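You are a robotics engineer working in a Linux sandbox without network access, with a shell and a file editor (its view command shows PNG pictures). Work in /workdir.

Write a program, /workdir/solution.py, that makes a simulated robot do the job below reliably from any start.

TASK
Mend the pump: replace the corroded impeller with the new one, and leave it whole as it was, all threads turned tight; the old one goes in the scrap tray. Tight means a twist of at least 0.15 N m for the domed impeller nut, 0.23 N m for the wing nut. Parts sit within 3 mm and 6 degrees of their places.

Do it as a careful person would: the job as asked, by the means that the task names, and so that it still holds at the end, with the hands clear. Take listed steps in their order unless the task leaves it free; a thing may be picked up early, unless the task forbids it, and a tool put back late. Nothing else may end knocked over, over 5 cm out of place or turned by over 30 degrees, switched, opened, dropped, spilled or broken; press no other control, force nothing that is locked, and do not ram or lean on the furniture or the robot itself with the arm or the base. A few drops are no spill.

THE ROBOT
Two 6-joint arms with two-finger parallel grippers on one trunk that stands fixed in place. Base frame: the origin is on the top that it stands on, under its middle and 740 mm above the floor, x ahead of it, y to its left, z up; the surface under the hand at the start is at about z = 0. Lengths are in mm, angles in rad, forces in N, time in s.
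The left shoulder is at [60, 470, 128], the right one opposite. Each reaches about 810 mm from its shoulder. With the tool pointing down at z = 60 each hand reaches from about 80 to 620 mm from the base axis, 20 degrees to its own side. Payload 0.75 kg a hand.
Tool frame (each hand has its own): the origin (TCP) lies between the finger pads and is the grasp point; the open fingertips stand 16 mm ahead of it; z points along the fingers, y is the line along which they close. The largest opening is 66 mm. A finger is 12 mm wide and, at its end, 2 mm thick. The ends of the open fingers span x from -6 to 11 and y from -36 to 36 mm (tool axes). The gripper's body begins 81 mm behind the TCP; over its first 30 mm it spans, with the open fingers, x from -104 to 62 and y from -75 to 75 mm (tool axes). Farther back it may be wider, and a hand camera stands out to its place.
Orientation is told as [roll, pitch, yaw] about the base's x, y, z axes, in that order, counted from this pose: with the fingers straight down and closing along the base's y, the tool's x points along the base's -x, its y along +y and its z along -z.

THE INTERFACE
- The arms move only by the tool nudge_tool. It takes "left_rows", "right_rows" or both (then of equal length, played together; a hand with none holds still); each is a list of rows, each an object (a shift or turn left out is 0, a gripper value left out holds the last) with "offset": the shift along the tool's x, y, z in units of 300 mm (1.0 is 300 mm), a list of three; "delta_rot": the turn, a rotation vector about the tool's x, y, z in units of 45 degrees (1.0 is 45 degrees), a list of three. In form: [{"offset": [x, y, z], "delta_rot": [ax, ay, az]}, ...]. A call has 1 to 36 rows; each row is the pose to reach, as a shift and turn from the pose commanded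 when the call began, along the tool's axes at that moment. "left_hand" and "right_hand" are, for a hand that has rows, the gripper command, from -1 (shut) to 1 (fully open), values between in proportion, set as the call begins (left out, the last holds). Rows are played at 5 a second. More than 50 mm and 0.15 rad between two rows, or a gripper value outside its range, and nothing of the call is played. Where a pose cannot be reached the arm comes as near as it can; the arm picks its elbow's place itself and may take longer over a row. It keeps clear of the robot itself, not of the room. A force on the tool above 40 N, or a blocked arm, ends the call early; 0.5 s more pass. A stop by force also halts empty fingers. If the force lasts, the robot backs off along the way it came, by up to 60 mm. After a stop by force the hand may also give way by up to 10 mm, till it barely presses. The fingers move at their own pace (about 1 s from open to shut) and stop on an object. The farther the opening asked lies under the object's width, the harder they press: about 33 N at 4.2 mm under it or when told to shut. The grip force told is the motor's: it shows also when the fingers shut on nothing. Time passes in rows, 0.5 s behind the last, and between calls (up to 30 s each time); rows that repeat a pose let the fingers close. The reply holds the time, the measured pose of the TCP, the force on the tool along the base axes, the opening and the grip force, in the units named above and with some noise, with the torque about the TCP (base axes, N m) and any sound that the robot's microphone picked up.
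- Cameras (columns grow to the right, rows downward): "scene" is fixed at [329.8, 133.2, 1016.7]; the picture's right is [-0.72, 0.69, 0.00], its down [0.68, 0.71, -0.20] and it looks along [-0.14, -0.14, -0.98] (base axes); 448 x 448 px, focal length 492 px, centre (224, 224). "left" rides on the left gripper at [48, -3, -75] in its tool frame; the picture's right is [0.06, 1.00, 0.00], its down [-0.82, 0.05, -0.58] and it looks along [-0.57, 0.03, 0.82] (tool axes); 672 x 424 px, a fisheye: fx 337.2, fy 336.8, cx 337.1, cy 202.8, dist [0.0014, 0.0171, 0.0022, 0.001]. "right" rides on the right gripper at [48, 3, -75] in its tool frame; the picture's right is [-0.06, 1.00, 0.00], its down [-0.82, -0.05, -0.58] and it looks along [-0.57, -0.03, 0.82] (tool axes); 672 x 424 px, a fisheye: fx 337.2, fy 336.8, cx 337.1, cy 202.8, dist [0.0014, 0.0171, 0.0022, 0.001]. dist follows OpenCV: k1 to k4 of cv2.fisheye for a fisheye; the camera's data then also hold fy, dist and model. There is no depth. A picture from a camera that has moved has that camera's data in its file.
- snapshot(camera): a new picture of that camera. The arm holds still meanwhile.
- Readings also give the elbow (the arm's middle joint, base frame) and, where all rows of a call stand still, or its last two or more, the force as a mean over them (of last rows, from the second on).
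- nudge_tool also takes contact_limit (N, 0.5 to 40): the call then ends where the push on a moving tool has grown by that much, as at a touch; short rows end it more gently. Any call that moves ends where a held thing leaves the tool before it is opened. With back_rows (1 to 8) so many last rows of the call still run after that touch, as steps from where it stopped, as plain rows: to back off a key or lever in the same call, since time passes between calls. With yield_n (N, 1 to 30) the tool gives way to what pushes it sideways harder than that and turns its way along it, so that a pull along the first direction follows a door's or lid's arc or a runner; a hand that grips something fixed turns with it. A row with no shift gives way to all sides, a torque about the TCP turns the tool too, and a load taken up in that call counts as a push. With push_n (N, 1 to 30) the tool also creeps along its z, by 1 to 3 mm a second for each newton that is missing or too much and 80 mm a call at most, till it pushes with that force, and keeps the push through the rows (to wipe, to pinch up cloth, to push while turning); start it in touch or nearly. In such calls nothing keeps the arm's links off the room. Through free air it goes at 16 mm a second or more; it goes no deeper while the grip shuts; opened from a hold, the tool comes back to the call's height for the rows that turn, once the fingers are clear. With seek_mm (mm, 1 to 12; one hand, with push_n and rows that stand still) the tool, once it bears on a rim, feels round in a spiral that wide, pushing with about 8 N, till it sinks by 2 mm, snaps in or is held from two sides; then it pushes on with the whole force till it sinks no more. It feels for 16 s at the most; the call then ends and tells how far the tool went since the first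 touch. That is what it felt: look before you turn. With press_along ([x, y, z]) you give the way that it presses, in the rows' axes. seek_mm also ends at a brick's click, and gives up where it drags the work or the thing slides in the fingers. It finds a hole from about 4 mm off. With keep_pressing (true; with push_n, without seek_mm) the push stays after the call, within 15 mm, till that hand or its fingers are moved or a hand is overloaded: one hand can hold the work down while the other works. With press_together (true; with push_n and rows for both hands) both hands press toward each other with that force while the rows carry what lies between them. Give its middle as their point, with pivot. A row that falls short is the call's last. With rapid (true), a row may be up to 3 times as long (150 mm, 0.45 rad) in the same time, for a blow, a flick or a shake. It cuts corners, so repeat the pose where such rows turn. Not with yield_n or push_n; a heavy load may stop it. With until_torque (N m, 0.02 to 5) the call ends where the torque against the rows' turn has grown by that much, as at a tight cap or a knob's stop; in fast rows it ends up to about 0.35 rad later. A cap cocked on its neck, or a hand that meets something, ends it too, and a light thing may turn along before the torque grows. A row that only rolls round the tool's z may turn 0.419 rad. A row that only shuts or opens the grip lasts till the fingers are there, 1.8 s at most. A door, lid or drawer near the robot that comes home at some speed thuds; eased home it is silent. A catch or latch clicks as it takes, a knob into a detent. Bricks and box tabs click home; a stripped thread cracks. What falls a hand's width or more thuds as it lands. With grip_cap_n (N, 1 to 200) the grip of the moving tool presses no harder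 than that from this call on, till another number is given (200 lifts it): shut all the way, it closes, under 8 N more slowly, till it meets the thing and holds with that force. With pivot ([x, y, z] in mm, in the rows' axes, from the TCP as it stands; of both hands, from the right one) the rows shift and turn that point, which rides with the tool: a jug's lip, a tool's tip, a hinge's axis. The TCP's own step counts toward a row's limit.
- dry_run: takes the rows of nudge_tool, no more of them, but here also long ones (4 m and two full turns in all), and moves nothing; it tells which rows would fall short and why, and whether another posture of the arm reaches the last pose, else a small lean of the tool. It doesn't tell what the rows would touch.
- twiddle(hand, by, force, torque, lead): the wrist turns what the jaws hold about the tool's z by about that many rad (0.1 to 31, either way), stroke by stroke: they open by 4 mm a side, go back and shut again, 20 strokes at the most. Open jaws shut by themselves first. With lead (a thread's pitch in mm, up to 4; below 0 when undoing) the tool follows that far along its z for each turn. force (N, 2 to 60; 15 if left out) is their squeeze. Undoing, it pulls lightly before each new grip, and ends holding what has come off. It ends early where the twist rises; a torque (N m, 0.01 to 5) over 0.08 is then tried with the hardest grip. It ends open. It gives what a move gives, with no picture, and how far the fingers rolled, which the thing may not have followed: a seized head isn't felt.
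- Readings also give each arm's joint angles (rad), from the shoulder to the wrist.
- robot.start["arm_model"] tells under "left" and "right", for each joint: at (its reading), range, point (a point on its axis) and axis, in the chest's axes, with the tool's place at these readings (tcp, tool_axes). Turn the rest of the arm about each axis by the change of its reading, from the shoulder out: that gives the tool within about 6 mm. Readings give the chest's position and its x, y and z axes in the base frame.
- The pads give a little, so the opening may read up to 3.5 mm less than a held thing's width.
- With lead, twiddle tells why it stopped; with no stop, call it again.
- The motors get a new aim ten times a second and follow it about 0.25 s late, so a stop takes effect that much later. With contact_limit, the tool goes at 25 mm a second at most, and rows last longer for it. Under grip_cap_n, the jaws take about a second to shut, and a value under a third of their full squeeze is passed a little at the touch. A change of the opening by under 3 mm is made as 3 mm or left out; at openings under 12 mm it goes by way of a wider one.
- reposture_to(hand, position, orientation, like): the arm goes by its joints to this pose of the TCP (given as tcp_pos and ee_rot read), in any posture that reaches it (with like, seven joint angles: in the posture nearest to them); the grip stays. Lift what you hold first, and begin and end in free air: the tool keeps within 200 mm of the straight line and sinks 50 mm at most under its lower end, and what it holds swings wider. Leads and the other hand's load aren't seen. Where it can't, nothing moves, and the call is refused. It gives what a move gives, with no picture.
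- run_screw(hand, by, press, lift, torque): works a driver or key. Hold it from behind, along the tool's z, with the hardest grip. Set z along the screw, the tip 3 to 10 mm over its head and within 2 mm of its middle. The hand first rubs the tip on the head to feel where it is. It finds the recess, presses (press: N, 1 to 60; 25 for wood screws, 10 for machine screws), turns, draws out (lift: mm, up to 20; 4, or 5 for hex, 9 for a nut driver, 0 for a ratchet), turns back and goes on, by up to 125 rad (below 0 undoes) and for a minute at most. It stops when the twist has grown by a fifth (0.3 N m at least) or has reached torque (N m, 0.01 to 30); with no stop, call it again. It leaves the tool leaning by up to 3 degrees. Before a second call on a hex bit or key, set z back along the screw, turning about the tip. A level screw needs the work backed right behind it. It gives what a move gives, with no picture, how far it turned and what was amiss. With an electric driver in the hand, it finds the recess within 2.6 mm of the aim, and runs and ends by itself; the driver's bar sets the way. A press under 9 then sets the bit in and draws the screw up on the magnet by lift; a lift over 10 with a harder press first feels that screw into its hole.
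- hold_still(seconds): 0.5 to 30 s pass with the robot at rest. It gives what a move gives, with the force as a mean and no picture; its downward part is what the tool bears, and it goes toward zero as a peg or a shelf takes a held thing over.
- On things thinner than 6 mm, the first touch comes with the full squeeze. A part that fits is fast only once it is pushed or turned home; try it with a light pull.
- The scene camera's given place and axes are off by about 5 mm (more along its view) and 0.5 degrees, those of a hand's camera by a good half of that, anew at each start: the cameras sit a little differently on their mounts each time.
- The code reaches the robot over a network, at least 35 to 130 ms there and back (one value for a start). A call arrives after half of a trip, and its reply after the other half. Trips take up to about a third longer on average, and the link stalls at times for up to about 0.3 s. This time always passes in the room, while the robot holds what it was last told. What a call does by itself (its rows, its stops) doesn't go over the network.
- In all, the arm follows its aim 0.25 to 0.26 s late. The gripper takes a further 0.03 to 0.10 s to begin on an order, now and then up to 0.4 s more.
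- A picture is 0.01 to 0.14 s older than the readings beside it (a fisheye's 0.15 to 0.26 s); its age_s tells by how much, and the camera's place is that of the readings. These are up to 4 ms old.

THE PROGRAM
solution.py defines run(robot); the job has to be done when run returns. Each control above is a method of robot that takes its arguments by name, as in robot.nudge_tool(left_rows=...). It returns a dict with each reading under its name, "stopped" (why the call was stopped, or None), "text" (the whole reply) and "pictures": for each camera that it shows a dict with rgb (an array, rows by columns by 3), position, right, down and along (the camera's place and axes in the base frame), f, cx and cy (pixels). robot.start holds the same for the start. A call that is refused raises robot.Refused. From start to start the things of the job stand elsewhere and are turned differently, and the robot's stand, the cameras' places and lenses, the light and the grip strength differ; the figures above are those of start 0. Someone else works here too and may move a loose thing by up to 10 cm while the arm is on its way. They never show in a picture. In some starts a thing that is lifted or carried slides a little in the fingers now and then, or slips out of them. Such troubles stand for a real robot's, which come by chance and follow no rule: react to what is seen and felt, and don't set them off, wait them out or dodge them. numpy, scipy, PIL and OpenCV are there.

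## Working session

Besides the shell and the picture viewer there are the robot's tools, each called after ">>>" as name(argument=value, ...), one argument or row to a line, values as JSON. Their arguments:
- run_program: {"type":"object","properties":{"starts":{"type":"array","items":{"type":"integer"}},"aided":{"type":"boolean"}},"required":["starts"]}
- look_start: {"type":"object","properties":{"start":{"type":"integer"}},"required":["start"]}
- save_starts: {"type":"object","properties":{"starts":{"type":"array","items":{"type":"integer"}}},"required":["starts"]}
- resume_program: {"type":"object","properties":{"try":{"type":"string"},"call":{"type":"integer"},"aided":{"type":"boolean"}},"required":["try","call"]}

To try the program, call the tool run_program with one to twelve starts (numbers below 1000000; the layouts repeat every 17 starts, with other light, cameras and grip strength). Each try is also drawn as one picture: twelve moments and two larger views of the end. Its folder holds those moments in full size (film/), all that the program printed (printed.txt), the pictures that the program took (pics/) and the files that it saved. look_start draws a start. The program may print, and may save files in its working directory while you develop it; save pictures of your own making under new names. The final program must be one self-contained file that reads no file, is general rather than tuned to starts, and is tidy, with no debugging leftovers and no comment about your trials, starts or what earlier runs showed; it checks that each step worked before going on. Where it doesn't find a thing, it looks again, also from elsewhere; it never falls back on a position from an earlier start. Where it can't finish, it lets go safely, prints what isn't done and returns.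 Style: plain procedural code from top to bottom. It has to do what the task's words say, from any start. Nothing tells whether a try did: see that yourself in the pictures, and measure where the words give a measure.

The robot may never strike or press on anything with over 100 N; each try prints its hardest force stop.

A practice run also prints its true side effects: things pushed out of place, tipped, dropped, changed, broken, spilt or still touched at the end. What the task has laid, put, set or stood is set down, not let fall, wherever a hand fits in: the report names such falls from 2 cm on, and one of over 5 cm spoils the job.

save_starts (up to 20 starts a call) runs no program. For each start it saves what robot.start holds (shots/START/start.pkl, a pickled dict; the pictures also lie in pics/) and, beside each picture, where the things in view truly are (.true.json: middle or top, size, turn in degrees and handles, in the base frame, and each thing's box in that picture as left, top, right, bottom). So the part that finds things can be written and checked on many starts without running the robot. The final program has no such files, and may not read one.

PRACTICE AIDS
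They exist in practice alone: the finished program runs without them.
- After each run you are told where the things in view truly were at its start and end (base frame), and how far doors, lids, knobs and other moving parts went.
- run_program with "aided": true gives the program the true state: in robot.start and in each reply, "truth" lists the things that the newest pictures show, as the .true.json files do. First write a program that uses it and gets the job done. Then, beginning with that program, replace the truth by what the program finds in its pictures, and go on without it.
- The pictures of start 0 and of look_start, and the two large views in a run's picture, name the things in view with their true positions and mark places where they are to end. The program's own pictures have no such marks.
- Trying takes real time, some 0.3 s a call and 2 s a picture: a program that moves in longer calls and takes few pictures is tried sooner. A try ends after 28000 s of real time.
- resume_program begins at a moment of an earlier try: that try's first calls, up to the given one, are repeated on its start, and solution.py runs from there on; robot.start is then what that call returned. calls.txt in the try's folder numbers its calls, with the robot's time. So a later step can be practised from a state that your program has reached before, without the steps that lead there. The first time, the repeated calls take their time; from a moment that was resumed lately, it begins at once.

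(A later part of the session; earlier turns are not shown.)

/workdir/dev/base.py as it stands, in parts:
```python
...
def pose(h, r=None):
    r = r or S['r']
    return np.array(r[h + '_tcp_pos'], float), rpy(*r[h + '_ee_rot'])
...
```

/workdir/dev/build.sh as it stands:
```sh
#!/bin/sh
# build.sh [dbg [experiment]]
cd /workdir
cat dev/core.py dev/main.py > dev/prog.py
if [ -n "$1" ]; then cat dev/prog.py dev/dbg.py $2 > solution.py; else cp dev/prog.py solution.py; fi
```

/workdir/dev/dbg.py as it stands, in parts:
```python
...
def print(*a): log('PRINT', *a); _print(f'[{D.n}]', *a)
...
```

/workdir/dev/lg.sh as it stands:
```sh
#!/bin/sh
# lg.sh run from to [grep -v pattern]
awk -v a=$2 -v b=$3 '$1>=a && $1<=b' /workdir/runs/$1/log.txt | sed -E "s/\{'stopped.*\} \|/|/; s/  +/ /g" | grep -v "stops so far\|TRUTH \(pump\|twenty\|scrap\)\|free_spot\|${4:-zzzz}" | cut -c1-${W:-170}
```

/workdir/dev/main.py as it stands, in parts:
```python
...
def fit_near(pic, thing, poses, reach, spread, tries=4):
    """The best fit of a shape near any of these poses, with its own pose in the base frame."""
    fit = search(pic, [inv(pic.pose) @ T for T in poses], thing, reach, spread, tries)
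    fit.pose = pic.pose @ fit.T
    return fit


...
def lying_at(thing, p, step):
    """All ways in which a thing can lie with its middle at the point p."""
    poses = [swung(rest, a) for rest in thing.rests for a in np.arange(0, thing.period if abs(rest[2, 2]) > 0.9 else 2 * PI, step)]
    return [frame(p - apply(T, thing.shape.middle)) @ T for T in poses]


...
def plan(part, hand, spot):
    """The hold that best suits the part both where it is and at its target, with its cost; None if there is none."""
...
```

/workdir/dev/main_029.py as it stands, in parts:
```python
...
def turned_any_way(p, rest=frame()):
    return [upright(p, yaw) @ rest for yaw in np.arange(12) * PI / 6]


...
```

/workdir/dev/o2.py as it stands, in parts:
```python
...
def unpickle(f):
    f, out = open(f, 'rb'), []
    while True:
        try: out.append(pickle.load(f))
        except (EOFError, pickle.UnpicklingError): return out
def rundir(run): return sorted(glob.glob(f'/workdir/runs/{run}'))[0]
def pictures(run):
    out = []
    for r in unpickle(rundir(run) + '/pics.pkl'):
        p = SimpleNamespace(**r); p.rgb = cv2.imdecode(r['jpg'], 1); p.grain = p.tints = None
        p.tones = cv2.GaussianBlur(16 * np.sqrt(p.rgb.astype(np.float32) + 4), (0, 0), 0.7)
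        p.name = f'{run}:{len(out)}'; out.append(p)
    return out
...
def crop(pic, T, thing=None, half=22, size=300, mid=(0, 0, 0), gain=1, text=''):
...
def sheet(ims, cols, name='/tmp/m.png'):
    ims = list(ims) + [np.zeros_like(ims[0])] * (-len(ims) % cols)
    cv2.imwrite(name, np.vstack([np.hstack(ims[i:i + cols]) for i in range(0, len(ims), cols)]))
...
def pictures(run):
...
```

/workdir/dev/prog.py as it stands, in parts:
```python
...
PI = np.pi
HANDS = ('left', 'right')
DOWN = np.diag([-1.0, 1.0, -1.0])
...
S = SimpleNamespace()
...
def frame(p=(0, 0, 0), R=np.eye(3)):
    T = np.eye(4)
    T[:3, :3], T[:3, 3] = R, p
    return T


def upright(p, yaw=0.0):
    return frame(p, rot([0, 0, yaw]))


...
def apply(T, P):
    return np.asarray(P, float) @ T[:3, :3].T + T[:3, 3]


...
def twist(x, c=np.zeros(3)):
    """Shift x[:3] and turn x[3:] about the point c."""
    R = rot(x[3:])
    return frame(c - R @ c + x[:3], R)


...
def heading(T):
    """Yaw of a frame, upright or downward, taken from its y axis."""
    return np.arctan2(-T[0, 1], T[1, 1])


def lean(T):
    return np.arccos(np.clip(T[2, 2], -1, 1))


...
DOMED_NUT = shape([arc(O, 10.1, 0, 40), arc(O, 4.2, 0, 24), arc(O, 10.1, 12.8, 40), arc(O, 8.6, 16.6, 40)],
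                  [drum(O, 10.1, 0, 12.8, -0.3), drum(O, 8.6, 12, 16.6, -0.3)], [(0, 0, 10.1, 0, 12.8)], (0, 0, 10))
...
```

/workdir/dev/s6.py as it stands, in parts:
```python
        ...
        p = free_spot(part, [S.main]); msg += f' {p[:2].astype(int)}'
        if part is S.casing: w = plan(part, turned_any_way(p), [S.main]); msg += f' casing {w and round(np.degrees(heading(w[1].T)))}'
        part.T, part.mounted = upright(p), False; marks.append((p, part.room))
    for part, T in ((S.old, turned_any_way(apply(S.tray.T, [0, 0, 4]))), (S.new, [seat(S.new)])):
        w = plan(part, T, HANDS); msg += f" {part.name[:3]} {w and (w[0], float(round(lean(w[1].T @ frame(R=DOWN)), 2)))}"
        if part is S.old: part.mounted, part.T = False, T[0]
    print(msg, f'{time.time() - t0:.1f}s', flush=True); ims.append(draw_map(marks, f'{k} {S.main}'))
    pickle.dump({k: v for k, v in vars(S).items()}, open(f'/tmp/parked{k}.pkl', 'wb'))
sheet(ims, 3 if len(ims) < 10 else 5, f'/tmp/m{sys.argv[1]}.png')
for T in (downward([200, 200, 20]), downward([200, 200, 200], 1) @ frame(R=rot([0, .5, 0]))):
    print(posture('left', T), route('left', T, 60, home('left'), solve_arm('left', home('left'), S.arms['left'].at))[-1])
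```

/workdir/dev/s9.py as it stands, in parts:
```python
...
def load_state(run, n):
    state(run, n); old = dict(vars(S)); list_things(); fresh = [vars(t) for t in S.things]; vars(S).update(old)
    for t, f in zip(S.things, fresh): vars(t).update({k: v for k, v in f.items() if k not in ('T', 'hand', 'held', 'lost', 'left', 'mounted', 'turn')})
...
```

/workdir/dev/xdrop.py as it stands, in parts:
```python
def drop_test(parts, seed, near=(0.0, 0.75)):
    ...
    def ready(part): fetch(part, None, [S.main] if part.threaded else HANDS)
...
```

```bash
cd /workdir/dev; python - <<'E'
s = open('s6.py').read()
s = s.replace("w = plan(part, turned_any_way(p), [S.main]); msg += f' casing {w and round(np.degrees(heading(w[1].T)))}'", "w = plan(part, S.main, p)[0]; msg += f' casing {w and round(np.degrees(heading(w.T)))}'")
a = s.index("    for part, T in ((S.old"); b = s.index("    print(msg")
s = s[:a] + '''    for part, spot in ((S.old, apply(S.tray.T, [0, 0, 4])), (S.new, None)):
        for hand in HANDS:
            w, cost = plan(part, hand, spot); msg += f" {part.name[:3]} {hand[0]} {w and (float(round(lean(w.T @ frame(R=DOWN)), 2)), round(float(cost), 1))}"
        if part is S.old: part.mounted, part.T = False, upright(spot)
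''' + s[b:s.index("for T in (downward")]
open('s6.py', 'w').write(s)
E
(python s6.py 0 1 2 3 4 5 6 7 8 > /tmp/a.txt 2>&1 &  python s6.py 9 10 11 12 13 14 15 16 > /tmp/b.txt 2>&1; wait); cat /tmp/a.txt /tmp/b.txt
```

```text
0 pump True [-4. -1.] 0.3 | scrap tray [ 2.  2. -1.] -1 | new impeller [-3.  4.  1.] -4 15.0s [ 250 -220] [ 240 -330] [  60 -250] casing -90 [ 190 -270] cor l (0.36, 2.0) cor r (0.5, 3.4) new l None new r (0.0, 1.1) 6.6s
1 pump True [-2.  2.] 1.0 | scrap tray [ 2.  3. -4.] 1 | new impeller [1. 1. 0.] -4 13.0s [260 240] [280 160] [ 70 240] casing 90 [190 280] cor l None cor r (0.36, 2.0) new l (0.2, 4.2) new r (0.36, 3.6) 7.8s
2 pump True [6. 1.] -1.7 | scrap tray [12.  6. -6.] -2 | new impeller [-7. -8.  1.] -5 14.2s [ 250 -170] [ 200 -300] [  60 -190] casing -90 [ 190 -220] cor l (0.2, 1.4) cor r (0.65, 6.0) new l (0.2, 1.4) new r None 8.4s
3 pump True [1. 3.] -0.4 | scrap tray [ 1. -2. -1.] 0 | new impeller [-1.  2.  2.] -5 11.8s [250 240] [240 340] [ 70 240] casing 90 [180 290] cor l (0.65, 6.2) cor r (0.36, 2.0) new l None new r (0.36, 2.2) 9.0s
4 pump True [3. 2.] 1.3 | scrap tray [11. -1. -7.] 1 | new impeller [4. 0. 1.] 10 13.1s [250 240] [ 40 120] [ 70 240] casing 90 [180 290] cor l (0.65, 9.4) cor r (0.36, 2.1) new l (0.2, 2.9) new r (0.36, 2.2) 7.6s
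5 pump True [6. 4.] -2.3 | scrap tray [-1. -5. -0.] 1 | new impeller [-7.  9.  0.] -7 13.0s [260 220] [ 40 130] [ 90 250] casing 90 [210 290] cor l (0.65, 9.1) cor r (0.36, 2.0) new l None new r (0.36, 1.9) 6.9s
6 pump True [1. 4.] -0.5 | scrap tray [-7. -1. -1.] 0 | new impeller [-7.  2.  1.] -6 12.8s [230 210] [ 40 120] [ 70 240] casing 90 [190 280] cor l (0.5, 4.7) cor r (0.36, 1.9) new l (0.0, 4.1) new r (0.36, 3.5) 8.3s
7 pump True [ 8. -4.] -0.3 | scrap tray [4. 5. 2.] 0 | new impeller [-9.  8.  1.] -4 13.2s [220 200] [ 50 110] [ 70 230] casing 90 [170 290] cor l None cor r (0.2, 2.2) new l (0.36, 4.5) new r (0.36, 2.2) 7.7s
8 pump True [-3. -1.] 1.1 | scrap tray [ 3. -5. -6.] 1 | new impeller [ 3. -1.  2.] 3 9.7s [240 210] [240 330] [ 60 230] casing -90 [180 270] cor l (0.65, 9.2) cor r (0.36, 1.9) new l (0.2, 4.1) new r (0.2, 3.1) 4.1s
9 pump True [ 5. -3.] 0.1 | scrap tray [-12.   6.  -4.] 0 | new impeller [ 4. -7.  2.] -1 12.4s [ 250 -230] [ 270 -150] [  70 -250] casing -90 [ 190 -290] cor l (0.36, 1.9) cor r (0.5, 3.9) new l (0.36, 2.0) new r (0.2, 1.4) 8.0s
10 pump True [ 0. -2.] 0.4 | scrap tray [ 2. -6. -6.] 0 | new impeller [15.  2.  1.] -4 12.5s [170 300] [270 170] [ 20 190] casing 90 [230 250] cor l (0.76, 10.9) cor r (0.36, 1.9) new l (0.0, 1.3) new r None 6.9s
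11 pump True [ 5. -5.] 0.6 | scrap tray [ 4. -2. -4.] -0 | new impeller [5. 1. 4.] 4 14.3s [ 270 -160] [ 160 -290] [  60 -200] casing -90 [ 190 -220] cor l (0.2, 1.3) cor r (0.5, 4.3) new l (0.36, 2.6) new r (0.2, 2.7) 9.0s
12 pump True [ 1. -5.] 2.5 | scrap tray [-8. -4. -6.] 3 | new impeller [ 8.  0. -1.] -6 11.5s [ 160 -290] [ 260 -160] [  60 -200] casing -90 [ 190 -220] cor l (0.2, 1.3) cor r (0.5, 3.7) new l (0.2, 1.5) new r None 7.3s
13 pump True [10.  1.] 0.5 | scrap tray [12. -5. -0.] -1 | new impeller [7. 4. 1.] -3 12.7s [260 250] [140 290] [ 60 220] casing 90 [210 310] cor l None cor r (0.36, 2.0) new l (0.0, 1.8) new r None 7.0s
14 pump True [-3. -4.] 0.6 | scrap tray [-1. -8. -1.] 0 | new impeller [-9. -4. -0.] -8 13.8s [ 150 -180] [ 270 -310] [ 260 -180] casing 90 [  50 -230] cor l None cor r (0.0, 1.1) new l (0.36, 8.6) new r (0.0, 1.2) 6.9s
15 pump True [1. 2.] -0.4 | scrap tray [-2.  3. -7.] -0 | new impeller [-1. -0.  0.] -6 12.3s [ 40 120] [210 200] [ 70 240] casing 90 [190 280] cor l (0.5, 3.6) cor r (0.36, 2.1) new l (0.2, 3.0) new r (0.36, 2.0) 10.2s
16 pump True [-3.  2.] -0.7 | scrap tray [2. 3. 2.] -0 | new impeller [ 2. -3.  1.] -5 16.0s [230 -90] [ 230 -320] [ 120 -260] casing -90 [ 210 -190] cor l (0.36, 2.0) cor r (0.65, 9.8) new l (0.2, 2.0) new r (0.36, 3.2) 6.0s
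```

```bash
cd /workdir/dev; cat xdrop.py > x21.py; cat >> x21.py <<'E'
RESUME = ('026_start0', 291, 5)
def prepare(): drop_test([S.dome, S.wings[0], S.dome, S.wings[1]] * 2, 2, (0.1, 1.0))
E
./build.sh dbg dev/x21.py
```

```text
(no output)
```

>>> resume_program(
  try="026_start0",
  call=291,
  aided=true,
)

```text
start 0: the program ran to its end; ended at 1383 s after 392 calls; force stops 0; side effects: pm nut on the floor; pm impeller old was dropped, not set down; picture: runs/030_start0/film.png
truly, at the start (base frame, mm): new impeller middle [273.0, -111.0, 10.0], turned -17.0 degrees; blue pump casing middle [128.0, -70.0, 125.0], turned 90.0 degrees; domed impeller nut middle [140.0, -70.0, 136.0], turned 90.0 degrees; wing nut middle [140.0, -128.0, 138.0], turned 90.0 degrees; wing nut middle [140.0, -12.0, 138.0], turned 90.0 degrees; corroded impeller middle [140.0, -70.0, 117.0], turned 90.0 degrees; scrap top [191.0, 166.0, 4.0], turned 168.0 degrees; scrap tray middle [191.0, 166.0, 16.0], turned 168.0 degrees
truly, at the end (base frame, mm): shaft seal middle [140.0, -70.0, 103.0], turned 89.0 degrees; new impeller middle [274.0, -111.0, 10.0], turned -17.0 degrees; blue pump casing middle [55.0, -258.0, 29.0], turned 119.0 degrees; wing nut middle [231.0, -215.0, 7.0], turned -157.0 degrees; wing nut middle [243.0, -129.0, 8.0], turned 119.0 degrees; corroded impeller middle [81.0, 10.0, 18.0], turned 129.0 degrees; scrap top [191.0, 166.0, 4.0], turned 168.0 degrees; scrap tray middle [191.0, 166.0, 16.0], turned 168.0 degrees
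[318] drop 0 domed nut: recovered in 30 s (162.0, -201.0, 55.0, 150.0, 0)
[372] drop 1 wing nut: FAILED the wing nut is nowhere to be seen
[457] drop 2 domed nut: recovered in 119 s (180.0, -272.0, 55.0, -31.0, 0)
[488] Mishap: the wing nut is not where it was.
[498] drop 3 wing nut: FAILED no hand can get at the wing nut
[599] drop 4 domed nut: recovered in 139 s (178.0, -268.0, 56.0, 97.0, 0)
[638] drop 5 wing nut: FAILED the wing nut is nowhere to be seen
[677] drop 6 domed nut: FAILED no hand can get at the domed nut
[681] drop 7 wing nut: FAILED no hand can get at the wing nut
end t 1382.8 calls 683 cpu 129
```

```bash
cd /workdir/dev; W=190 ./lg.sh 030_start0 318 500 "fit \|travel\|trim\|shut_on" | grep -v "hover\|release" | head -150
```

```text
 318 647.8 TRUTH domed impeller nut (162.0, -201.0, 55.0, 150.0, 0)
 318 650.0 - target_now domed nut None => [136.9 -69.8 127. ] yaw 30.0 lean 0.0 
 318 650.0 PRINT drop 0 domed nut: recovered in 30 s (162.0, -201.0, 55.0, 150.0, 0)
 318 650.0 > put_aside domed nut [right]
 318 650.0 - target_now domed nut [ 170. -270. 0.] => [ 170. -270. 0.] yaw 30.0 lean 0.0 
 319 650.0 TRUTH domed impeller nut (172.0, -272.0, 71.0, -179.0, 1)
 320 652.7 > set_down domed nut [ 170. -270. 0.] yaw 30.0 lean 0.0
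 321 652.7 TRUTH domed impeller nut (173.0, -271.0, 22.0, -180.0, 0)
 323 654.9 TRUTH domed impeller nut (174.0, -271.0, 13.0, -180.0, 0)
 324 656.7 TRUTH domed impeller nut (174.0, -271.0, 10.0, -180.0, 0)
 325 659.6 - press right 4.50 => None | r [ 171. -269.7 19.5] yaw -14.9 lean 0.3 q6 1.30 F [-3.7, -5.3, 22.3] T [-0.15, 0.09, -0.04] w 18.9 g 32.9
 329 664.0 - see_loose pic329 domed nut => True 
 329 664.0 ======== drop 1 wing nut
 329 664.0 - plan wing nut right None => [ns, 0.99] 
 329 664.0 > take wing nut right ns
 331 670.1 - see_loose pic331 wing nut => True 
 333 672.0 - see_loose pic333 wing nut => True 
 338 677.1 TRUTH wing nut (253.0, -220.0, 11.0, -92.0, 0)
 340 678.8 TRUTH wing nut (253.0, -219.0, 56.0, -92.0, 0)
 340 681.1 - target_now wing nut None => [136.9 -11.8 127. ] yaw -90.0 lean 0.0 
 341 681.1 TRUTH wing nut (242.0, -331.0, 11.0, -91.0, 0)
 341 681.1 TRUTH wing nut (162.0, -67.0, 168.0, -92.0, 1)
 342 684.7 TRUTH shaft seal (140.0, -70.0, 103.0, 89.0, 0)
 342 684.7 TRUTH wing nut (243.0, -129.0, 8.0, 119.0, 90)
 342 684.7 !! None ['heard: thud']
 342 686.5 DROPPED at [158.8 -66.8 157.8]
 342 686.5 > hunt wing nut
 344 692.1 - find wing nut [pic344] [] [158.8 -66.7 167.8] 200 => False 
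 346 696.6 - find wing nut [pic346] [] [158.8 -66.7 167.8] 200 => True 
 346 696.6 > inspect wing nut
 348 701.5 - see_loose pic348 wing nut => False 
 350 712.8 - find wing nut [pic350] [[259.6 -97.9 9.1]] [158.8 -66.7 167.8] 200 => False 
 352 717.3 - find wing nut [pic352] [[259.6 -97.9 9.1]] [158.8 -66.7 167.8] 200 => False 
 354 720.0 - find wing nut [pic354] [[259.6 -97.9 9.1]] [158.8 -66.7 167.8] inf => True 
 354 720.0 > inspect wing nut
 356 727.3 - see_loose pic356 wing nut => False 
 358 737.1 - find wing nut [pic358] [[259.6 -97.9 9.1], [ 274.6 -128.2 10.8]] [158.8 -66.7 167.8] inf => False 
 360 741.6 - find wing nut [pic360] [[259.6 -97.9 9.1], [ 274.6 -128.2 10.8]] [158.8 -66.7 167.8] inf => False 
 362 746.0 - find wing nut [pic362] [[259.6 -97.9 9.1], [ 274.6 -128.2 10.8]] [158.8 -66.7 167.8] inf => False 
 365 757.5 - find wing nut [pic365] [[259.6 -97.9 9.1], [ 274.6 -128.2 10.8]] [158.8 -66.7 167.8] inf => False 
 367 761.9 - find wing nut [pic367] [[259.6 -97.9 9.1], [ 274.6 -128.2 10.8]] [158.8 -66.7 167.8] inf => False 
 369 766.3 - find wing nut [pic369] [[259.6 -97.9 9.1], [ 274.6 -128.2 10.8]] [158.8 -66.7 167.8] inf => False 
 371 770.7 - find wing nut [pic371] [[259.6 -97.9 9.1], [ 274.6 -128.2 10.8]] [158.8 -66.7 167.8] inf => False 
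 372 770.7 - find wing nut [pic372] [[259.6 -97.9 9.1], [ 274.6 -128.2 10.8]] [158.8 -66.7 167.8] inf => False 
 372 770.7 PRINT drop 1 wing nut: FAILED the wing nut is nowhere to be seen
 372 770.7 > back_off
 374 780.0 ======== drop 2 domed nut
 374 780.0 - plan domed nut right None => [ns, 0.94] 
 374 780.0 > take domed nut right ns
 376 784.0 - see_loose pic376 domed nut => True 
 378 786.0 - see_loose pic378 domed nut => True 
 381 789.0 TRUTH domed impeller nut (174.0, -272.0, 10.0, -179.0, 0)
 383 790.6 TRUTH domed impeller nut (174.0, -271.0, 57.0, -179.0, 0)
 383 792.8 - target_now domed nut None => [136.9 -69.8 127. ] yaw 60.0 lean 0.0 
 384 792.8 TRUTH domed impeller nut (153.0, -150.0, 167.0, -179.0, 1)
 385 795.9 TRUTH domed impeller nut (180.0, -317.0, 10.0, 103.0, 177)
 385 795.9 !! None ['heard: thud']
 385 797.2 DROPPED at [ 149.7 -149.5 157.9]
 385 797.2 > hunt domed nut
 386 797.2 TRUTH domed impeller nut (180.0, -317.0, 10.0, 89.0, 180)
 387 801.8 - find domed nut [pic387] [] [ 149.7 -149.4 167.9] 200 => True 
 387 801.8 > inspect domed nut
 389 807.1 - see_loose pic389 domed nut => True 
 389 807.1 - plan domed nut right None => [ns, 1.05] 
 389 807.1 > take domed nut right ns
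 391 812.8 - see_loose pic391 domed nut => True 
 393 814.6 - see_loose pic393 domed nut => True 
 397 818.2 TRUTH domed impeller nut (180.0, -315.0, 55.0, 89.0, 180)
 397 820.5 - target_now domed nut None => None 
 397 820.5 > put_aside domed nut [right]
 397 820.5 - target_now domed nut [ 170. -270. 0.] => [ 173. -270. 3.] yaw -0.0 lean 17.2 
 398 820.5 TRUTH domed impeller nut (176.0, -273.0, 64.0, 89.0, 175)
 399 822.5 TRUTH domed impeller nut (176.0, -272.0, 64.0, 89.0, 175)
 399 822.5 > set_down domed nut [ 173. -270. 3.] yaw -0.0 lean 17.2
 400 822.5 TRUTH domed impeller nut (177.0, -270.0, 18.0, 89.0, 174)
 402 824.8 TRUTH domed impeller nut (177.0, -270.0, 10.0, 89.0, 174)
 403 826.6 TRUTH domed impeller nut (178.0, -269.0, 9.0, 90.0, 178)
 403 828.0 - press right 4.50 => None | r [ 175.3 -268.1 21.7] yaw 0.1 lean 6.6 q6 1.21 F [-2.3, -5.2, 19.2] T [-0.18, 0.11, 0.01] w 18.7 g 33.2
 404 828.0 TRUTH domed impeller nut (179.0, -269.0, 10.0, 90.0, 178)
 405 829.1 TRUTH domed impeller nut (179.0, -269.0, 10.0, 90.0, 180)
 407 832.5 - see_loose pic407 domed nut => True 
 407 832.5 - plan domed nut right None => [None, inf] 
 407 832.5 - plan domed nut left [260. 0. 0.] => [None, inf] 
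 407 832.5 - plan domed nut right [ 170. -270. 0.] => [ns, 39.23] 
 407 832.5 > take domed nut right ns
 409 841.2 - see_loose pic409 domed nut => True 
 411 843.1 - see_loose pic411 domed nut => True 
 415 846.7 TRUTH domed impeller nut (179.0, -245.0, 48.0, 90.0, 180)
 415 849.0 - target_now domed nut None => None 
 415 849.0 > put_aside domed nut [right]
 415 849.0 - target_now domed nut [ 170. -270. 0.] => [ 178.3 -274.8 13.4] yaw 60.2 lean 72.8 
 416 849.0 TRUTH domed impeller nut (172.0, -271.0, 70.0, 151.0, 107)
 417 853.8 > set_down domed nut [ 178.3 -274.8 13.4] yaw 60.2 lean 72.8
 418 853.8 TRUTH domed impeller nut (175.0, -271.0, 26.0, 151.0, 107)
 420 855.8 TRUTH domed impeller nut (176.0, -271.0, 17.0, 150.0, 107)
 421 857.6 TRUTH domed impeller nut (176.0, -271.0, 13.0, 149.0, 107)
 422 859.0 TRUTH domed impeller nut (177.0, -270.0, 11.0, 150.0, 107)
 423 860.5 TRUTH domed impeller nut (176.0, -269.0, 11.0, 150.0, 107)
 423 862.0 - press right 4.50 => None | r [ 183.2 -274.4 18.4] yaw -29.6 lean 39.2 q6 0.55 F [1.7, -3.8, 13.2] T [0.02, 0.13, 0.08] w 18.5 g 32.9
 425 863.0 TRUTH domed impeller nut (180.0, -271.0, 10.0, -123.0, 90)
 427 866.4 - see_loose pic427 domed nut => True 
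 427 866.4 - plan domed nut right None => [None, inf] 
 427 866.4 - plan domed nut left [260. 0. 0.] => [None, inf] 
 427 866.4 - plan domed nut right [ 170. -270. 0.] => [ns, 10.96] 
 427 866.4 > take domed nut right ns
 429 874.7 - see_loose pic429 domed nut => True 
 431 876.7 - see_loose pic431 domed nut => True 
 436 881.9 TRUTH domed impeller nut (179.0, -272.0, 10.0, -125.0, 90)
 438 883.5 TRUTH domed impeller nut (162.0, -262.0, 50.0, -118.0, 90)
 438 885.9 - target_now domed nut None => None 
 438 885.9 > put_aside domed nut [right]
 438 885.9 - target_now domed nut [ 170. -270. 0.] => [ 173.8 -272.2 4.4] yaw -119.6 lean 25.8 
 439 885.9 TRUTH domed impeller nut (175.0, -269.0, 74.0, -31.0, 25)
 440 889.8 > set_down domed nut [ 173.8 -272.2 4.4] yaw -119.6 lean 25.8
 441 889.8 TRUTH domed impeller nut (176.0, -271.0, 26.0, -31.0, 26)
 443 892.0 TRUTH domed impeller nut (175.0, -271.0, 18.0, -31.0, 26)
 444 893.8 TRUTH domed impeller nut (176.0, -271.0, 13.0, -31.0, 26)
 445 895.3 TRUTH domed impeller nut (175.0, -270.0, 13.0, -31.0, 26)
 445 896.8 - press right 4.50 => None | r [ 180.1 -274.1 18.3] yaw -30.2 lean 35.3 q6 0.62 F [1.2, -4.3, 15.2] T [0.07, 0.16, 0.09] w 18.7 g 33.4
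 446 896.8 TRUTH domed impeller nut (175.0, -270.0, 13.0, -31.0, 25)
 447 897.8 TRUTH domed impeller nut (179.0, -272.0, 10.0, -31.0, 0)
 449 901.1 - see_loose pic449 domed nut => True 
 449 901.1 - plan domed nut right None => [ns, 0.89] 
 449 901.1 > take domed nut right ns
 451 908.1 - see_loose pic451 domed nut => True 
 453 910.0 - see_loose pic453 domed nut => True 
 455 911.9 TRUTH domed impeller nut (180.0, -273.0, 10.0, -31.0, 0)
 457 913.6 TRUTH domed impeller nut (180.0, -272.0, 55.0, -31.0, 0)
 457 915.8 - target_now domed nut None => [136.9 -69.8 127. ] yaw 0.0 lean 0.0 
 457 915.8 PRINT drop 2 domed nut: recovered in 119 s (180.0, -272.0, 55.0, -31.0, 0)
 457 915.8 > put_aside domed nut [right]
 457 915.8 - target_now domed nut [ 170. -270. 0.] => [ 170. -270. 0.] yaw -0.0 lean 0.0 
 458 915.8 TRUTH domed impeller nut (173.0, -271.0, 68.0, -31.0, 1)
 459 917.5 TRUTH domed impeller nut (173.0, -271.0, 69.0, -31.0, 1)
 459 917.5 > set_down domed nut [ 170. -270. 0.] yaw -0.0 lean 0.0
 460 917.5 TRUTH domed impeller nut (173.0, -271.0, 22.0, -31.0, 1)
 462 919.6 TRUTH domed impeller nut (173.0, -270.0, 14.0, -31.0, 0)
 463 921.6 TRUTH domed impeller nut (173.0, -271.0, 10.0, -31.0, 0)
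 464 924.5 - press right 4.50 => None | r [ 169.6 -270.1 21.6] yaw 75.3 lean 0.5 q6 -0.28 F [-2.7, -3.4, 21.0] T [-0.09, 0.09, 0.0] w 18.9 g 33.2
 468 929.0 - see_loose pic468 domed nut => True 
 468 929.0 ======== drop 3 wing nut
 468 929.0 - plan wing nut right None => [ns, 0.91] 
 468 929.0 > take wing nut right ns
 470 932.6 - see_loose pic470 wing nut => True 
 472 934.6 - see_loose pic472 wing nut => True 
 478 940.8 TRUTH wing nut (242.0, -330.0, 11.0, -91.0, 0)
 480 942.5 TRUTH wing nut (242.0, -331.0, 56.0, -91.0, 0)
 480 944.8 - target_now wing nut None => [ 136.9 -127.8 127. ] yaw -90.0 lean 0.0 
 481 944.8 TRUTH wing nut (168.0, -162.0, 171.0, -91.0, 1)
 481 944.8 TRUTH wing nut (243.0, -129.0, 8.0, 119.0, 90)
```

```bash
cd /workdir/dev; W=170 ./lg.sh 030_start0 481 700 "fit \|travel\|trim\|shut_on" | grep -v "hover\|release\|find wing.*False" | head -150
```

```text
 481 944.8 TRUTH wing nut (168.0, -162.0, 171.0, -91.0, 1)
 481 944.8 TRUTH wing nut (243.0, -129.0, 8.0, 119.0, 90)
 482 948.5 TRUTH wing nut (231.0, -215.0, 7.0, -157.0, 121)
 482 948.5 !! None ['heard: thud']
 482 949.8 DROPPED at [ 165.4 -162.1 160.2]
 482 949.8 > hunt wing nut
 484 955.2 - find wing nut [pic484] [] [ 165.3 -162. 170.2] 200 => True 
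 484 955.2 > inspect wing nut
 486 960.9 - see_loose pic486 wing nut => True 
 486 960.9 - plan wing nut right None => [None, inf] 
 486 960.9 - plan wing nut left [260. 0. 0.] => [None, inf] 
 486 960.9 - plan wing nut right [ 230. -230. 0.] => [ns, 10.62] 
 486 960.9 > take wing nut right ns
 488 976.0 - see_loose pic488 wing nut => False 
 488 976.0 PRINT Mishap: the wing nut is not where it was.
 488 976.0 > back_off
 490 980.7 > hunt wing nut
 492 985.5 - find wing nut [pic492] [] [ 226.1 -216.3 4.7] 200 => True 
 492 985.5 > inspect wing nut
 494 990.0 - see_loose pic494 wing nut => False 
 496 998.1 - find wing nut [pic496] [[ 230.6 -219.3 11.9]] [ 226.1 -216.3 4.7] 200 => True 
 496 998.1 > inspect wing nut
 498 1004.2 - see_loose pic498 wing nut => True 
 498 1004.2 - plan wing nut right None => [None, inf] 
 498 1004.2 - plan wing nut left [260. 0. 0.] => [None, inf] 
 498 1004.2 - plan wing nut right [ 230. -230. 0.] => [None, inf] 
 498 1004.2 PRINT drop 3 wing nut: FAILED no hand can get at the wing nut
 498 1004.2 > back_off
 502 1016.0 ======== drop 4 domed nut
 502 1016.0 - plan domed nut right None => [ns, 0.95] 
 502 1016.0 > take domed nut right ns
 504 1019.9 - see_loose pic504 domed nut => True 
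 506 1021.9 - see_loose pic506 domed nut => True 
 514 1029.7 TRUTH domed impeller nut (173.0, -269.0, 57.0, -31.0, 0)
 514 1031.9 - target_now domed nut None => [136.9 -69.8 127. ] yaw 30.0 lean 0.0 
 515 1031.9 TRUTH domed impeller nut (160.0, -187.0, 167.0, -31.0, 0)
 516 1034.9 TRUTH domed impeller nut (166.0, -155.0, 10.0, 24.0, 160)
 516 1034.9 !! None ['heard: thud']
 516 1036.2 DROPPED at [ 156.8 -186.8 157.1]
 516 1036.2 > hunt domed nut
 517 1036.2 TRUTH domed impeller nut (164.0, -158.0, 10.0, 26.0, 180)
 518 1040.7 - find domed nut [pic518] [] [ 156.8 -186.8 167.1] 200 => True 
 518 1040.7 > inspect domed nut
 520 1046.2 - see_loose pic520 domed nut => True 
 520 1046.2 - plan domed nut right None => [None, inf] 
 520 1046.2 - plan domed nut left [260. 0. 0.] => [None, inf] 
 520 1046.2 - plan domed nut right [ 170. -270. 0.] => [ns, 62.20] 
 520 1046.2 > take domed nut right ns
 522 1055.7 - see_loose pic522 domed nut => True 
 524 1057.5 - see_loose pic524 domed nut => True 
 528 1061.6 TRUTH domed impeller nut (163.0, -158.0, 10.0, 26.0, 180)
 530 1063.3 TRUTH domed impeller nut (177.0, -180.0, 46.0, 26.0, 179)
 530 1065.5 - target_now domed nut None => None 
 530 1065.5 > put_aside domed nut [right]
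 530 1065.5 - target_now domed nut [ 170. -270. 0.] => [ 170. -270. 16.6] yaw -0.0 lean 0.0 
 531 1065.5 TRUTH domed impeller nut (173.0, -270.0, 68.0, 26.0, 179)
 532 1067.9 TRUTH domed impeller nut (173.0, -271.0, 68.0, 26.0, 179)
 532 1067.9 > set_down domed nut [ 170. -270. 16.6] yaw -0.0 lean 0.0
 533 1067.9 TRUTH domed impeller nut (173.0, -270.0, 21.0, 26.0, 175)
 535 1070.3 TRUTH domed impeller nut (174.0, -272.0, 12.0, 27.0, 175)
 536 1072.2 TRUTH domed impeller nut (175.0, -272.0, 10.0, 26.0, 174)
 537 1073.7 TRUTH domed impeller nut (175.0, -271.0, 10.0, 26.0, 174)
 537 1075.2 - press right 4.50 => None | r [ 175.5 -277.2 22.7] yaw 121.3 lean 48.9 q6 -2.67 F [-1.3, -4.3, 19.5] T [-0.02, 0.06, -0.01] w 18.9 g 33.2
 538 1075.2 TRUTH domed impeller nut (175.0, -271.0, 10.0, 27.0, 174)
 539 1076.3 TRUTH domed impeller nut (175.0, -271.0, 10.0, 26.0, 180)
 541 1079.8 - see_loose pic541 domed nut => True 
 541 1079.8 - plan domed nut right None => [None, inf] 
 541 1079.8 - plan domed nut left [260. 0. 0.] => [None, inf] 
 541 1079.8 - plan domed nut right [ 170. -270. 0.] => [ns, 38.88] 
 541 1079.8 > take domed nut right ns
 544 1093.2 - see_loose pic544 domed nut => True 
 546 1095.2 - see_loose pic546 domed nut => True 
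 552 1101.4 TRUTH domed impeller nut (176.0, -271.0, 10.0, 26.0, 180)
 554 1103.0 TRUTH domed impeller nut (177.0, -247.0, 47.0, 26.0, 180)
 554 1105.4 - target_now domed nut None => None 
 554 1105.4 > put_aside domed nut [right]
 554 1105.4 - target_now domed nut [ 170. -270. 0.] => [ 178.3 -274.8 13.4] yaw 59.7 lean 72.8 
 555 1105.4 TRUTH domed impeller nut (174.0, -271.0, 71.0, 68.0, 107)
 556 1110.2 > set_down domed nut [ 178.3 -274.8 13.4] yaw 59.7 lean 72.8
 557 1110.2 TRUTH domed impeller nut (175.0, -271.0, 25.0, 68.0, 107)
 559 1112.4 TRUTH domed impeller nut (175.0, -271.0, 17.0, 68.0, 108)
 560 1114.3 TRUTH domed impeller nut (175.0, -271.0, 13.0, 68.0, 108)
 561 1115.7 TRUTH domed impeller nut (175.0, -270.0, 11.0, 67.0, 107)
 562 1117.2 TRUTH domed impeller nut (175.0, -270.0, 11.0, 68.0, 107)
 562 1118.6 - press right 4.50 => None | r [ 180.6 -274.3 18.4] yaw -30.4 lean 39.0 q6 0.54 F [0.4, -1.5, 17.1] T [0.05, 0.17, 0.05] w 18.9 g 32.7
 563 1118.6 TRUTH domed impeller nut (175.0, -269.0, 11.0, 67.0, 107)
 564 1119.7 TRUTH domed impeller nut (179.0, -271.0, 10.0, 59.0, 90)
 566 1123.0 - see_loose pic566 domed nut => True 
 566 1123.0 - plan domed nut right None => [None, inf] 
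 566 1123.0 - plan domed nut left [260. 0. 0.] => [None, inf] 
 566 1123.0 - plan domed nut right [ 170. -270. 0.] => [ns, 10.97] 
 566 1123.0 > take domed nut right ns
 568 1130.8 - see_loose pic568 domed nut => True 
 570 1132.9 - see_loose pic570 domed nut => True 
 578 1140.8 TRUTH domed impeller nut (163.0, -261.0, 51.0, 59.0, 90)
 578 1143.1 - target_now domed nut None => None 
 578 1143.1 > put_aside domed nut [right]
 578 1143.1 - target_now domed nut [ 170. -270. 0.] => [ 173.8 -267.8 4.4] yaw -59.9 lean 25.8 
 579 1143.1 TRUTH domed impeller nut (175.0, -268.0, 72.0, 99.0, 26)
 580 1148.2 > set_down domed nut [ 173.8 -267.8 4.4] yaw -59.9 lean 25.8
 581 1148.2 TRUTH domed impeller nut (174.0, -271.0, 27.0, 99.0, 26)
 583 1150.4 TRUTH domed impeller nut (174.0, -272.0, 16.0, 99.0, 25)
 584 1152.3 TRUTH domed impeller nut (174.0, -272.0, 13.0, 99.0, 25)
 585 1153.8 TRUTH domed impeller nut (173.0, -272.0, 13.0, 99.0, 25)
 585 1155.2 - press right 4.50 => None | r [ 178.3 -266. 18.6] yaw 29.5 lean 35.1 q6 0.22 F [2.0, -0.8, 13.7] T [-0.17, 0.16, 0.03] w 18.9 g 32.9
 587 1156.2 TRUTH domed impeller nut (178.0, -269.0, 10.0, 97.0, 0)
 589 1159.8 - see_loose pic589 domed nut => True 
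 589 1159.8 - plan domed nut right None => [ns, 0.87] 
 589 1159.8 > take domed nut right ns
 591 1165.2 - see_loose pic591 domed nut => True 
 593 1167.1 - see_loose pic593 domed nut => True 
 599 1172.9 TRUTH domed impeller nut (178.0, -268.0, 56.0, 97.0, 0)
 599 1175.1 - target_now domed nut None => [136.9 -69.8 127. ] yaw 0.0 lean 0.0 
 599 1175.1 PRINT drop 4 domed nut: recovered in 139 s (178.0, -268.0, 56.0, 97.0, 0)
 599 1175.1 > put_aside domed nut [right]
 599 1175.1 - target_now domed nut [ 170. -270. 0.] => [ 170. -270. 0.] yaw -0.0 lean 0.0 
 600 1175.1 TRUTH domed impeller nut (173.0, -271.0, 69.0, 97.0, 0)
 601 1176.7 > set_down domed nut [ 170. -270. 0.] yaw -0.0 lean 0.0
 602 1176.7 TRUTH domed impeller nut (172.0, -272.0, 23.0, 97.0, 0)
 604 1179.0 TRUTH domed impeller nut (173.0, -271.0, 13.0, 97.0, 0)
 605 1180.8 TRUTH domed impeller nut (174.0, -271.0, 10.0, 97.0, 0)
 606 1183.8 - press right 4.50 => None | r [ 169.9 -270.6 21.7] yaw 75.1 lean 0.2 q6 -0.28 F [-1.8, -5.8, 20.5] T [-0.11, 0.07, -0.01] w 18.9 g 33.8
 608 1184.9 TRUTH domed impeller nut (173.0, -271.0, 10.0, 97.0, 0)
 610 1188.2 - see_loose pic610 domed nut => True 
 610 1188.2 ======== drop 5 wing nut
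 610 1188.2 > hunt wing nut
 620 1210.5 - find wing nut [pic620] [] [ 274.6 -128.2 10.8] inf => True 
 620 1210.5 > inspect wing nut
 622 1215.7 - see_loose pic622 wing nut => False 
 638 1258.3 PRINT drop 5 wing nut: FAILED the wing nut is nowhere to be seen
 638 1258.3 > back_off
 640 1267.7 ======== drop 6 domed nut
 640 1267.7 - plan domed nut right None => [ns, 0.95] 
 640 1267.7 > take domed nut right ns
 642 1271.8 - see_loose pic642 domed nut => True 
 644 1273.8 - see_loose pic644 domed nut => True 
 652 1281.8 TRUTH domed impeller nut (172.0, -271.0, 57.0, 98.0, 0)
 652 1284.0 - target_now domed nut None => [136.9 -69.8 127. ] yaw 30.0 lean 0.0 
 653 1284.0 TRUTH domed impeller nut (142.0, -85.0, 165.0, 98.0, 0)
 654 1287.7 TRUTH new impeller (274.0, -111.0, 10.0, -17.0, 0)
 654 1287.7 TRUTH domed impeller nut (353.0, -127.0, 10.0, 153.0, 90)
 654 1287.7 !! None ['heard: thud']
 654 1288.9 DROPPED at [139.4 -84.6 155.1]
 654 1288.9 > hunt domed nut
 655 1288.9 TRUTH domed impeller nut (321.0, 686.0, -730.0, 164.0, 0)
 655 1288.9 !! None ['heard: thud, thud, thud, thud']
 656 1293.3 - back_on_pump pic656 domed nut => False 
 656 1293.3 - find domed nut [pic656] [] [139.4 -84.5 165.1] 200 => True 
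 656 1293.3 > inspect domed nut
 658 1298.0 - see_loose pic658 domed nut => False 
```

```bash
cd /workdir/dev; cat > vg.py <<'E'
"""vg.py run half n..: best fit of each picture, plain and drawn"""
from s9 import *
run, half = sys.argv[1], float(sys.argv[2])
pics = pictures(run); fits = unpickle(rundir(run) + '/fits.pkl'); ims = []
for n in map(int, sys.argv[3:]):
    f = [f for f in fits if f[0] == n and f[1] != 'pump']; p = ready(pics[n])
    if not f: continue
    f = max(f, key=lambda f: (f[4] - .25) * len(f[3])); sh = getattr(prog, f[1])
    ims += [crop(p, f[2], None, half, 250, sh.middle, 1.4, f'{f[4]:.2f}'), crop(p, f[2], sh, half, 250, sh.middle, 1.4)]
sheet(ims, 6)
E
python vg.py 030_start0 24 346 348 356 387 389 391 393 396 399 407 409 427
```

```text
(no output)
```

View /tmp/m.png

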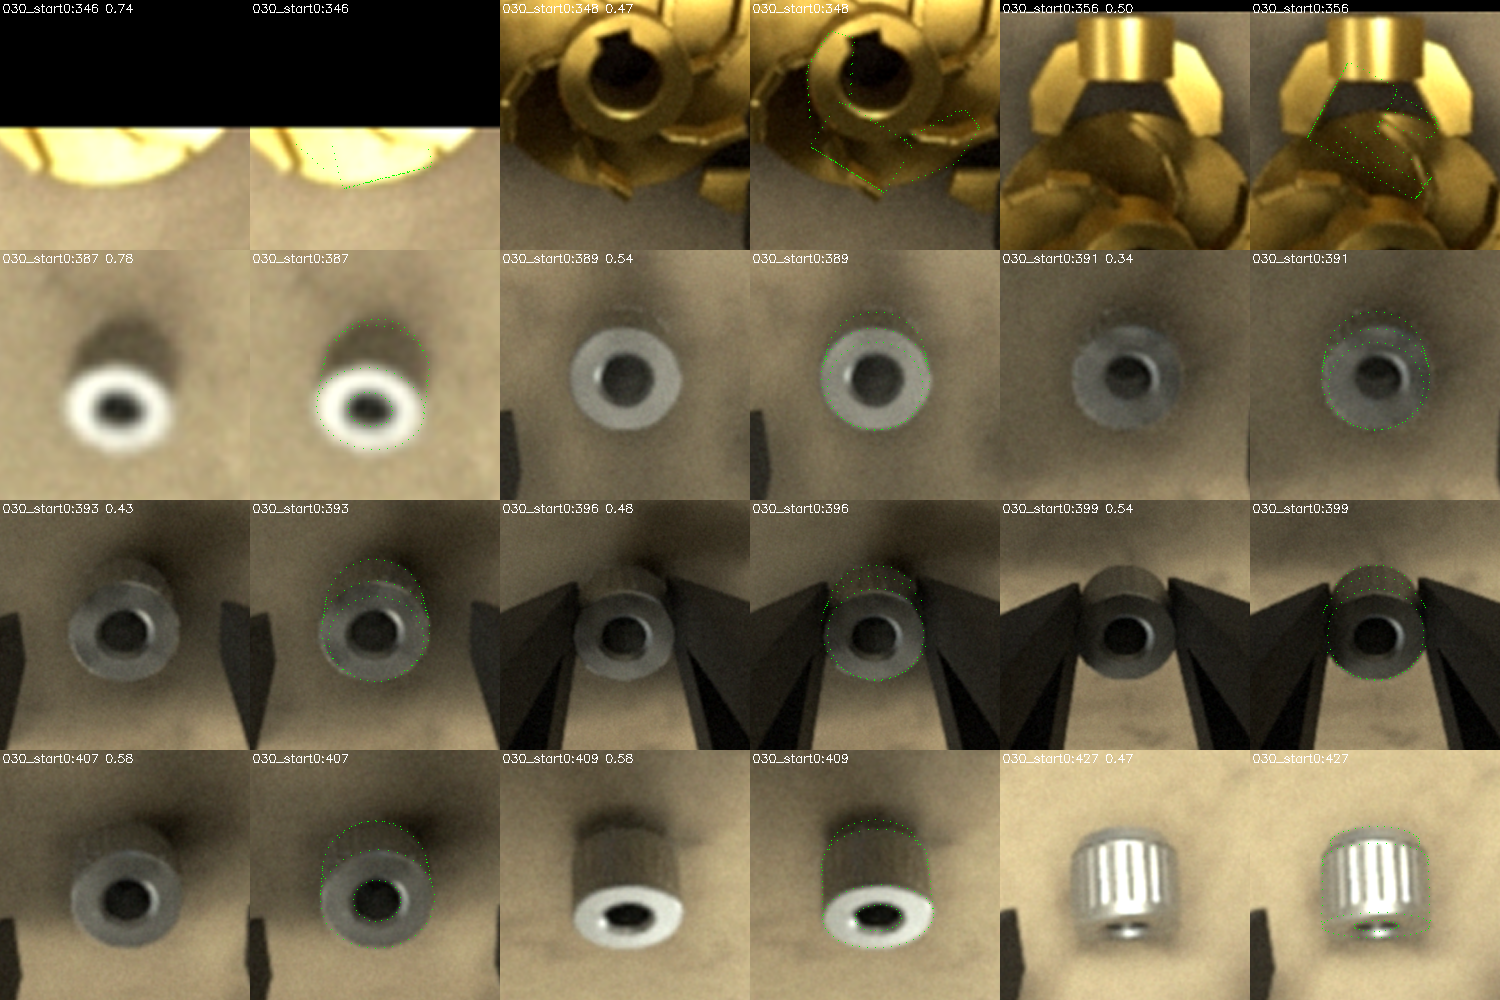

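```bash
cd /workdir/dev; cat > s13.py <<'E'
from s9 import *
def trial(run, n0, ns):
    pics = pictures(run); load_state(run, n0); fits = unpickle(rundir(run) + '/fits.pkl')
    for n, true in ns:
        p = ready(pics[n]); f = max([f for f in fits if f[0] == n and f[1] == 'DOMED_NUT'], key=lambda f: (f[4] - .25) * len(f[3]))
        c = apply(p.pose @ f[2], [0, 0, 10]); out = []
        poses = lying_at(S.dome, c, 0.18)
        groups = [[T for T in poses if T[2, 2] > .9], [T for T in poses if T[2, 2] < -.9]]
        side = fit_near(p, DOMED_NUT, [T for T in poses if abs(T[2, 2]) < .9], 30, [4, 4, 3, 0.025, 0.025, 0.1], 5)
        flip = fit_near(p, DOMED_NUT, [side.pose @ twist(np.array([0, 0, 0, 0, PI, 0]), np.array([0, 0, 8.]))], 10, [4, 4, 3, 0.025, 0.025, 0.1], 2)
        fs = [fit_near(p, DOMED_NUT, g, 30, [4, 4, 3, 0.025, 0.025, 0.1], 2) for g in groups] + [side, flip]
        print(n, true, ' | '.join(f'{f.score:.2f} {f.count} {f.merit:4.0f}' for f in fs), f'axis {np.degrees(np.arctan2(side.pose[1, 2], side.pose[0, 2])):.0f}')
trial('030_start0', 400, [(329, 'up'), (376, 'up'), (378, 'up'), (387, 'down'), (389, 'down'), (391, 'down'), (393, 'down'), (407, 'down'), (409, 'down'), (411, 'down'), (427, 147), (429, 147), (431, 147), (449, 'up'), (451, 'up'), (518, 'down'), (520, 'down'), (522, 'down'), (566, -31), (568, -31), (589, 'up')])
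trial('029_start0', 400, [(367, 45), (371, 45), (373, 45), (375, 45), (377, 45), (389, 45), (391, 45), (408, 36), (410, 36), (412, 36), (431, 60), (433, 60), (435, 60), (449, 60), (453, 60)])
E
python s13.py
```

```text
329 up 0.64 116   45 | 0.27 107    2 | 0.27 107    2 | 0.24 87   -1 axis 55
376 up 0.56 117   36 | 0.23 103   -2 | 0.28 102    3 | 0.28 87    3 axis 96
378 up 0.60 112   39 | 0.38 107   14 | 0.13 56   -7 | 0.10 46   -7 axis -49
387 down 0.64 108   42 | 0.78 121   64 | 0.59 123   42 | 0.67 106   45 axis -79
389 down 0.55 117   35 | 0.55 101   31 | 0.34 102    9 | 0.29 87    4 axis -161
391 down 0.34 116   11 | 0.55 100   30 | 0.31 103    6 | 0.22 87   -2 axis -80
393 down 0.42 110   19 | 0.59 106   36 | 0.25 108    0 | 0.23 91   -2 axis -69
407 down 0.41 109   17 | 0.62 112   41 | 0.28 123    4 | 0.33 106    8 axis -8
409 down 0.48 106   24 | 0.58 122   40 | 0.50 105   27 | 0.44 87   16 axis -7
411 down 0.39 104   14 | 0.49 122   30 | 0.51 103   27 | 0.37 88   11 axis -8
427 147 0.36 116   13 | 0.38 100   13 | 0.47 122   27 | 0.42 99   16 axis 148
429 147 0.35 105   10 | 0.32 121    9 | 0.57 106   34 | 0.40 118   18 axis 148
431 147 0.29 105    4 | 0.28 120    3 | 0.50 106   27 | 0.39 116   17 axis 149
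449 up 0.50 98   24 | 0.25 82   -0 | 0.30 105    6 | 0.28 87    2 axis -141
451 up 0.51 116   30 | 0.36 100   11 | 0.38 103   13 | 0.27 87    2 axis 148
518 down 0.56 102   31 | 0.63 86   33 | 0.45 109   22 | 0.44 90   17 axis -80
520 down 0.37 99   12 | 0.67 83   35 | 0.31 103    6 | 0.28 88    2 axis 168
522 down 0.40 105   16 | 0.59 123   42 | 0.40 109   16 | 0.36 115   13 axis -69
566 -31 0.32 115    8 | 0.31 91    6 | 0.41 120   20 | 0.37 96   12 axis 148
568 -31 0.39 106   15 | 0.34 122   10 | 0.63 106   40 | 0.45 118   24 axis 148
589 up 0.48 100   23 | 0.24 83   -1 | 0.27 106    2 | 0.27 87    2 axis 147
367 45 0.42 60   10 | 0.38 63    8 | 0.53 105   29 | 0.38 88   12 axis -60
371 45 0.45 118   23 | 0.43 110   20 | 0.54 126   37 | 0.51 106   28 axis 44
373 45 0.39 116   16 | 0.39 100   14 | 0.41 118   19 | 0.41 97   16 axis 45
375 45 0.36 109   12 | 0.40 116   18 | 0.44 122   24 | 0.36 105   12 axis 44
377 45 0.26 106    1 | 0.31 116    7 | 0.38 122   16 | 0.27 104    2 axis 44
389 45 0.30 117    6 | 0.24 105   -1 | 0.44 97   19 | 0.31 119    7 axis 45
391 45 0.33 109    9 | 0.40 116   17 | 0.41 124   19 | 0.35 105   10 axis 44
408 36 0.35 107   11 | 0.28 116    3 | 0.43 122   22 | 0.39 104   14 axis 34
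410 36 0.31 99    6 | 0.29 82    4 | 0.46 104   22 | 0.38 87   12 axis 34
412 36 0.34 98    9 | 0.32 85    6 | 0.47 114   25 | 0.45 92   19 axis 35
431 60 0.29 98    4 | 0.30 81    4 | 0.44 91   17 | 0.46 110   23 axis -120
433 60 0.29 98    4 | 0.31 82    5 | 0.37 104   13 | 0.36 87   10 axis 55
435 60 0.26 98    1 | 0.27 82    2 | 0.36 115   12 | 0.37 92   11 axis 56
449 60 0.35 110   11 | 0.36 115   13 | 0.37 125   15 | 0.31 106    7 axis 65
453 60 0.33 97    8 | 0.43 72   13 | 0.39 104   15 | 0.34 81    7 axis 65
```

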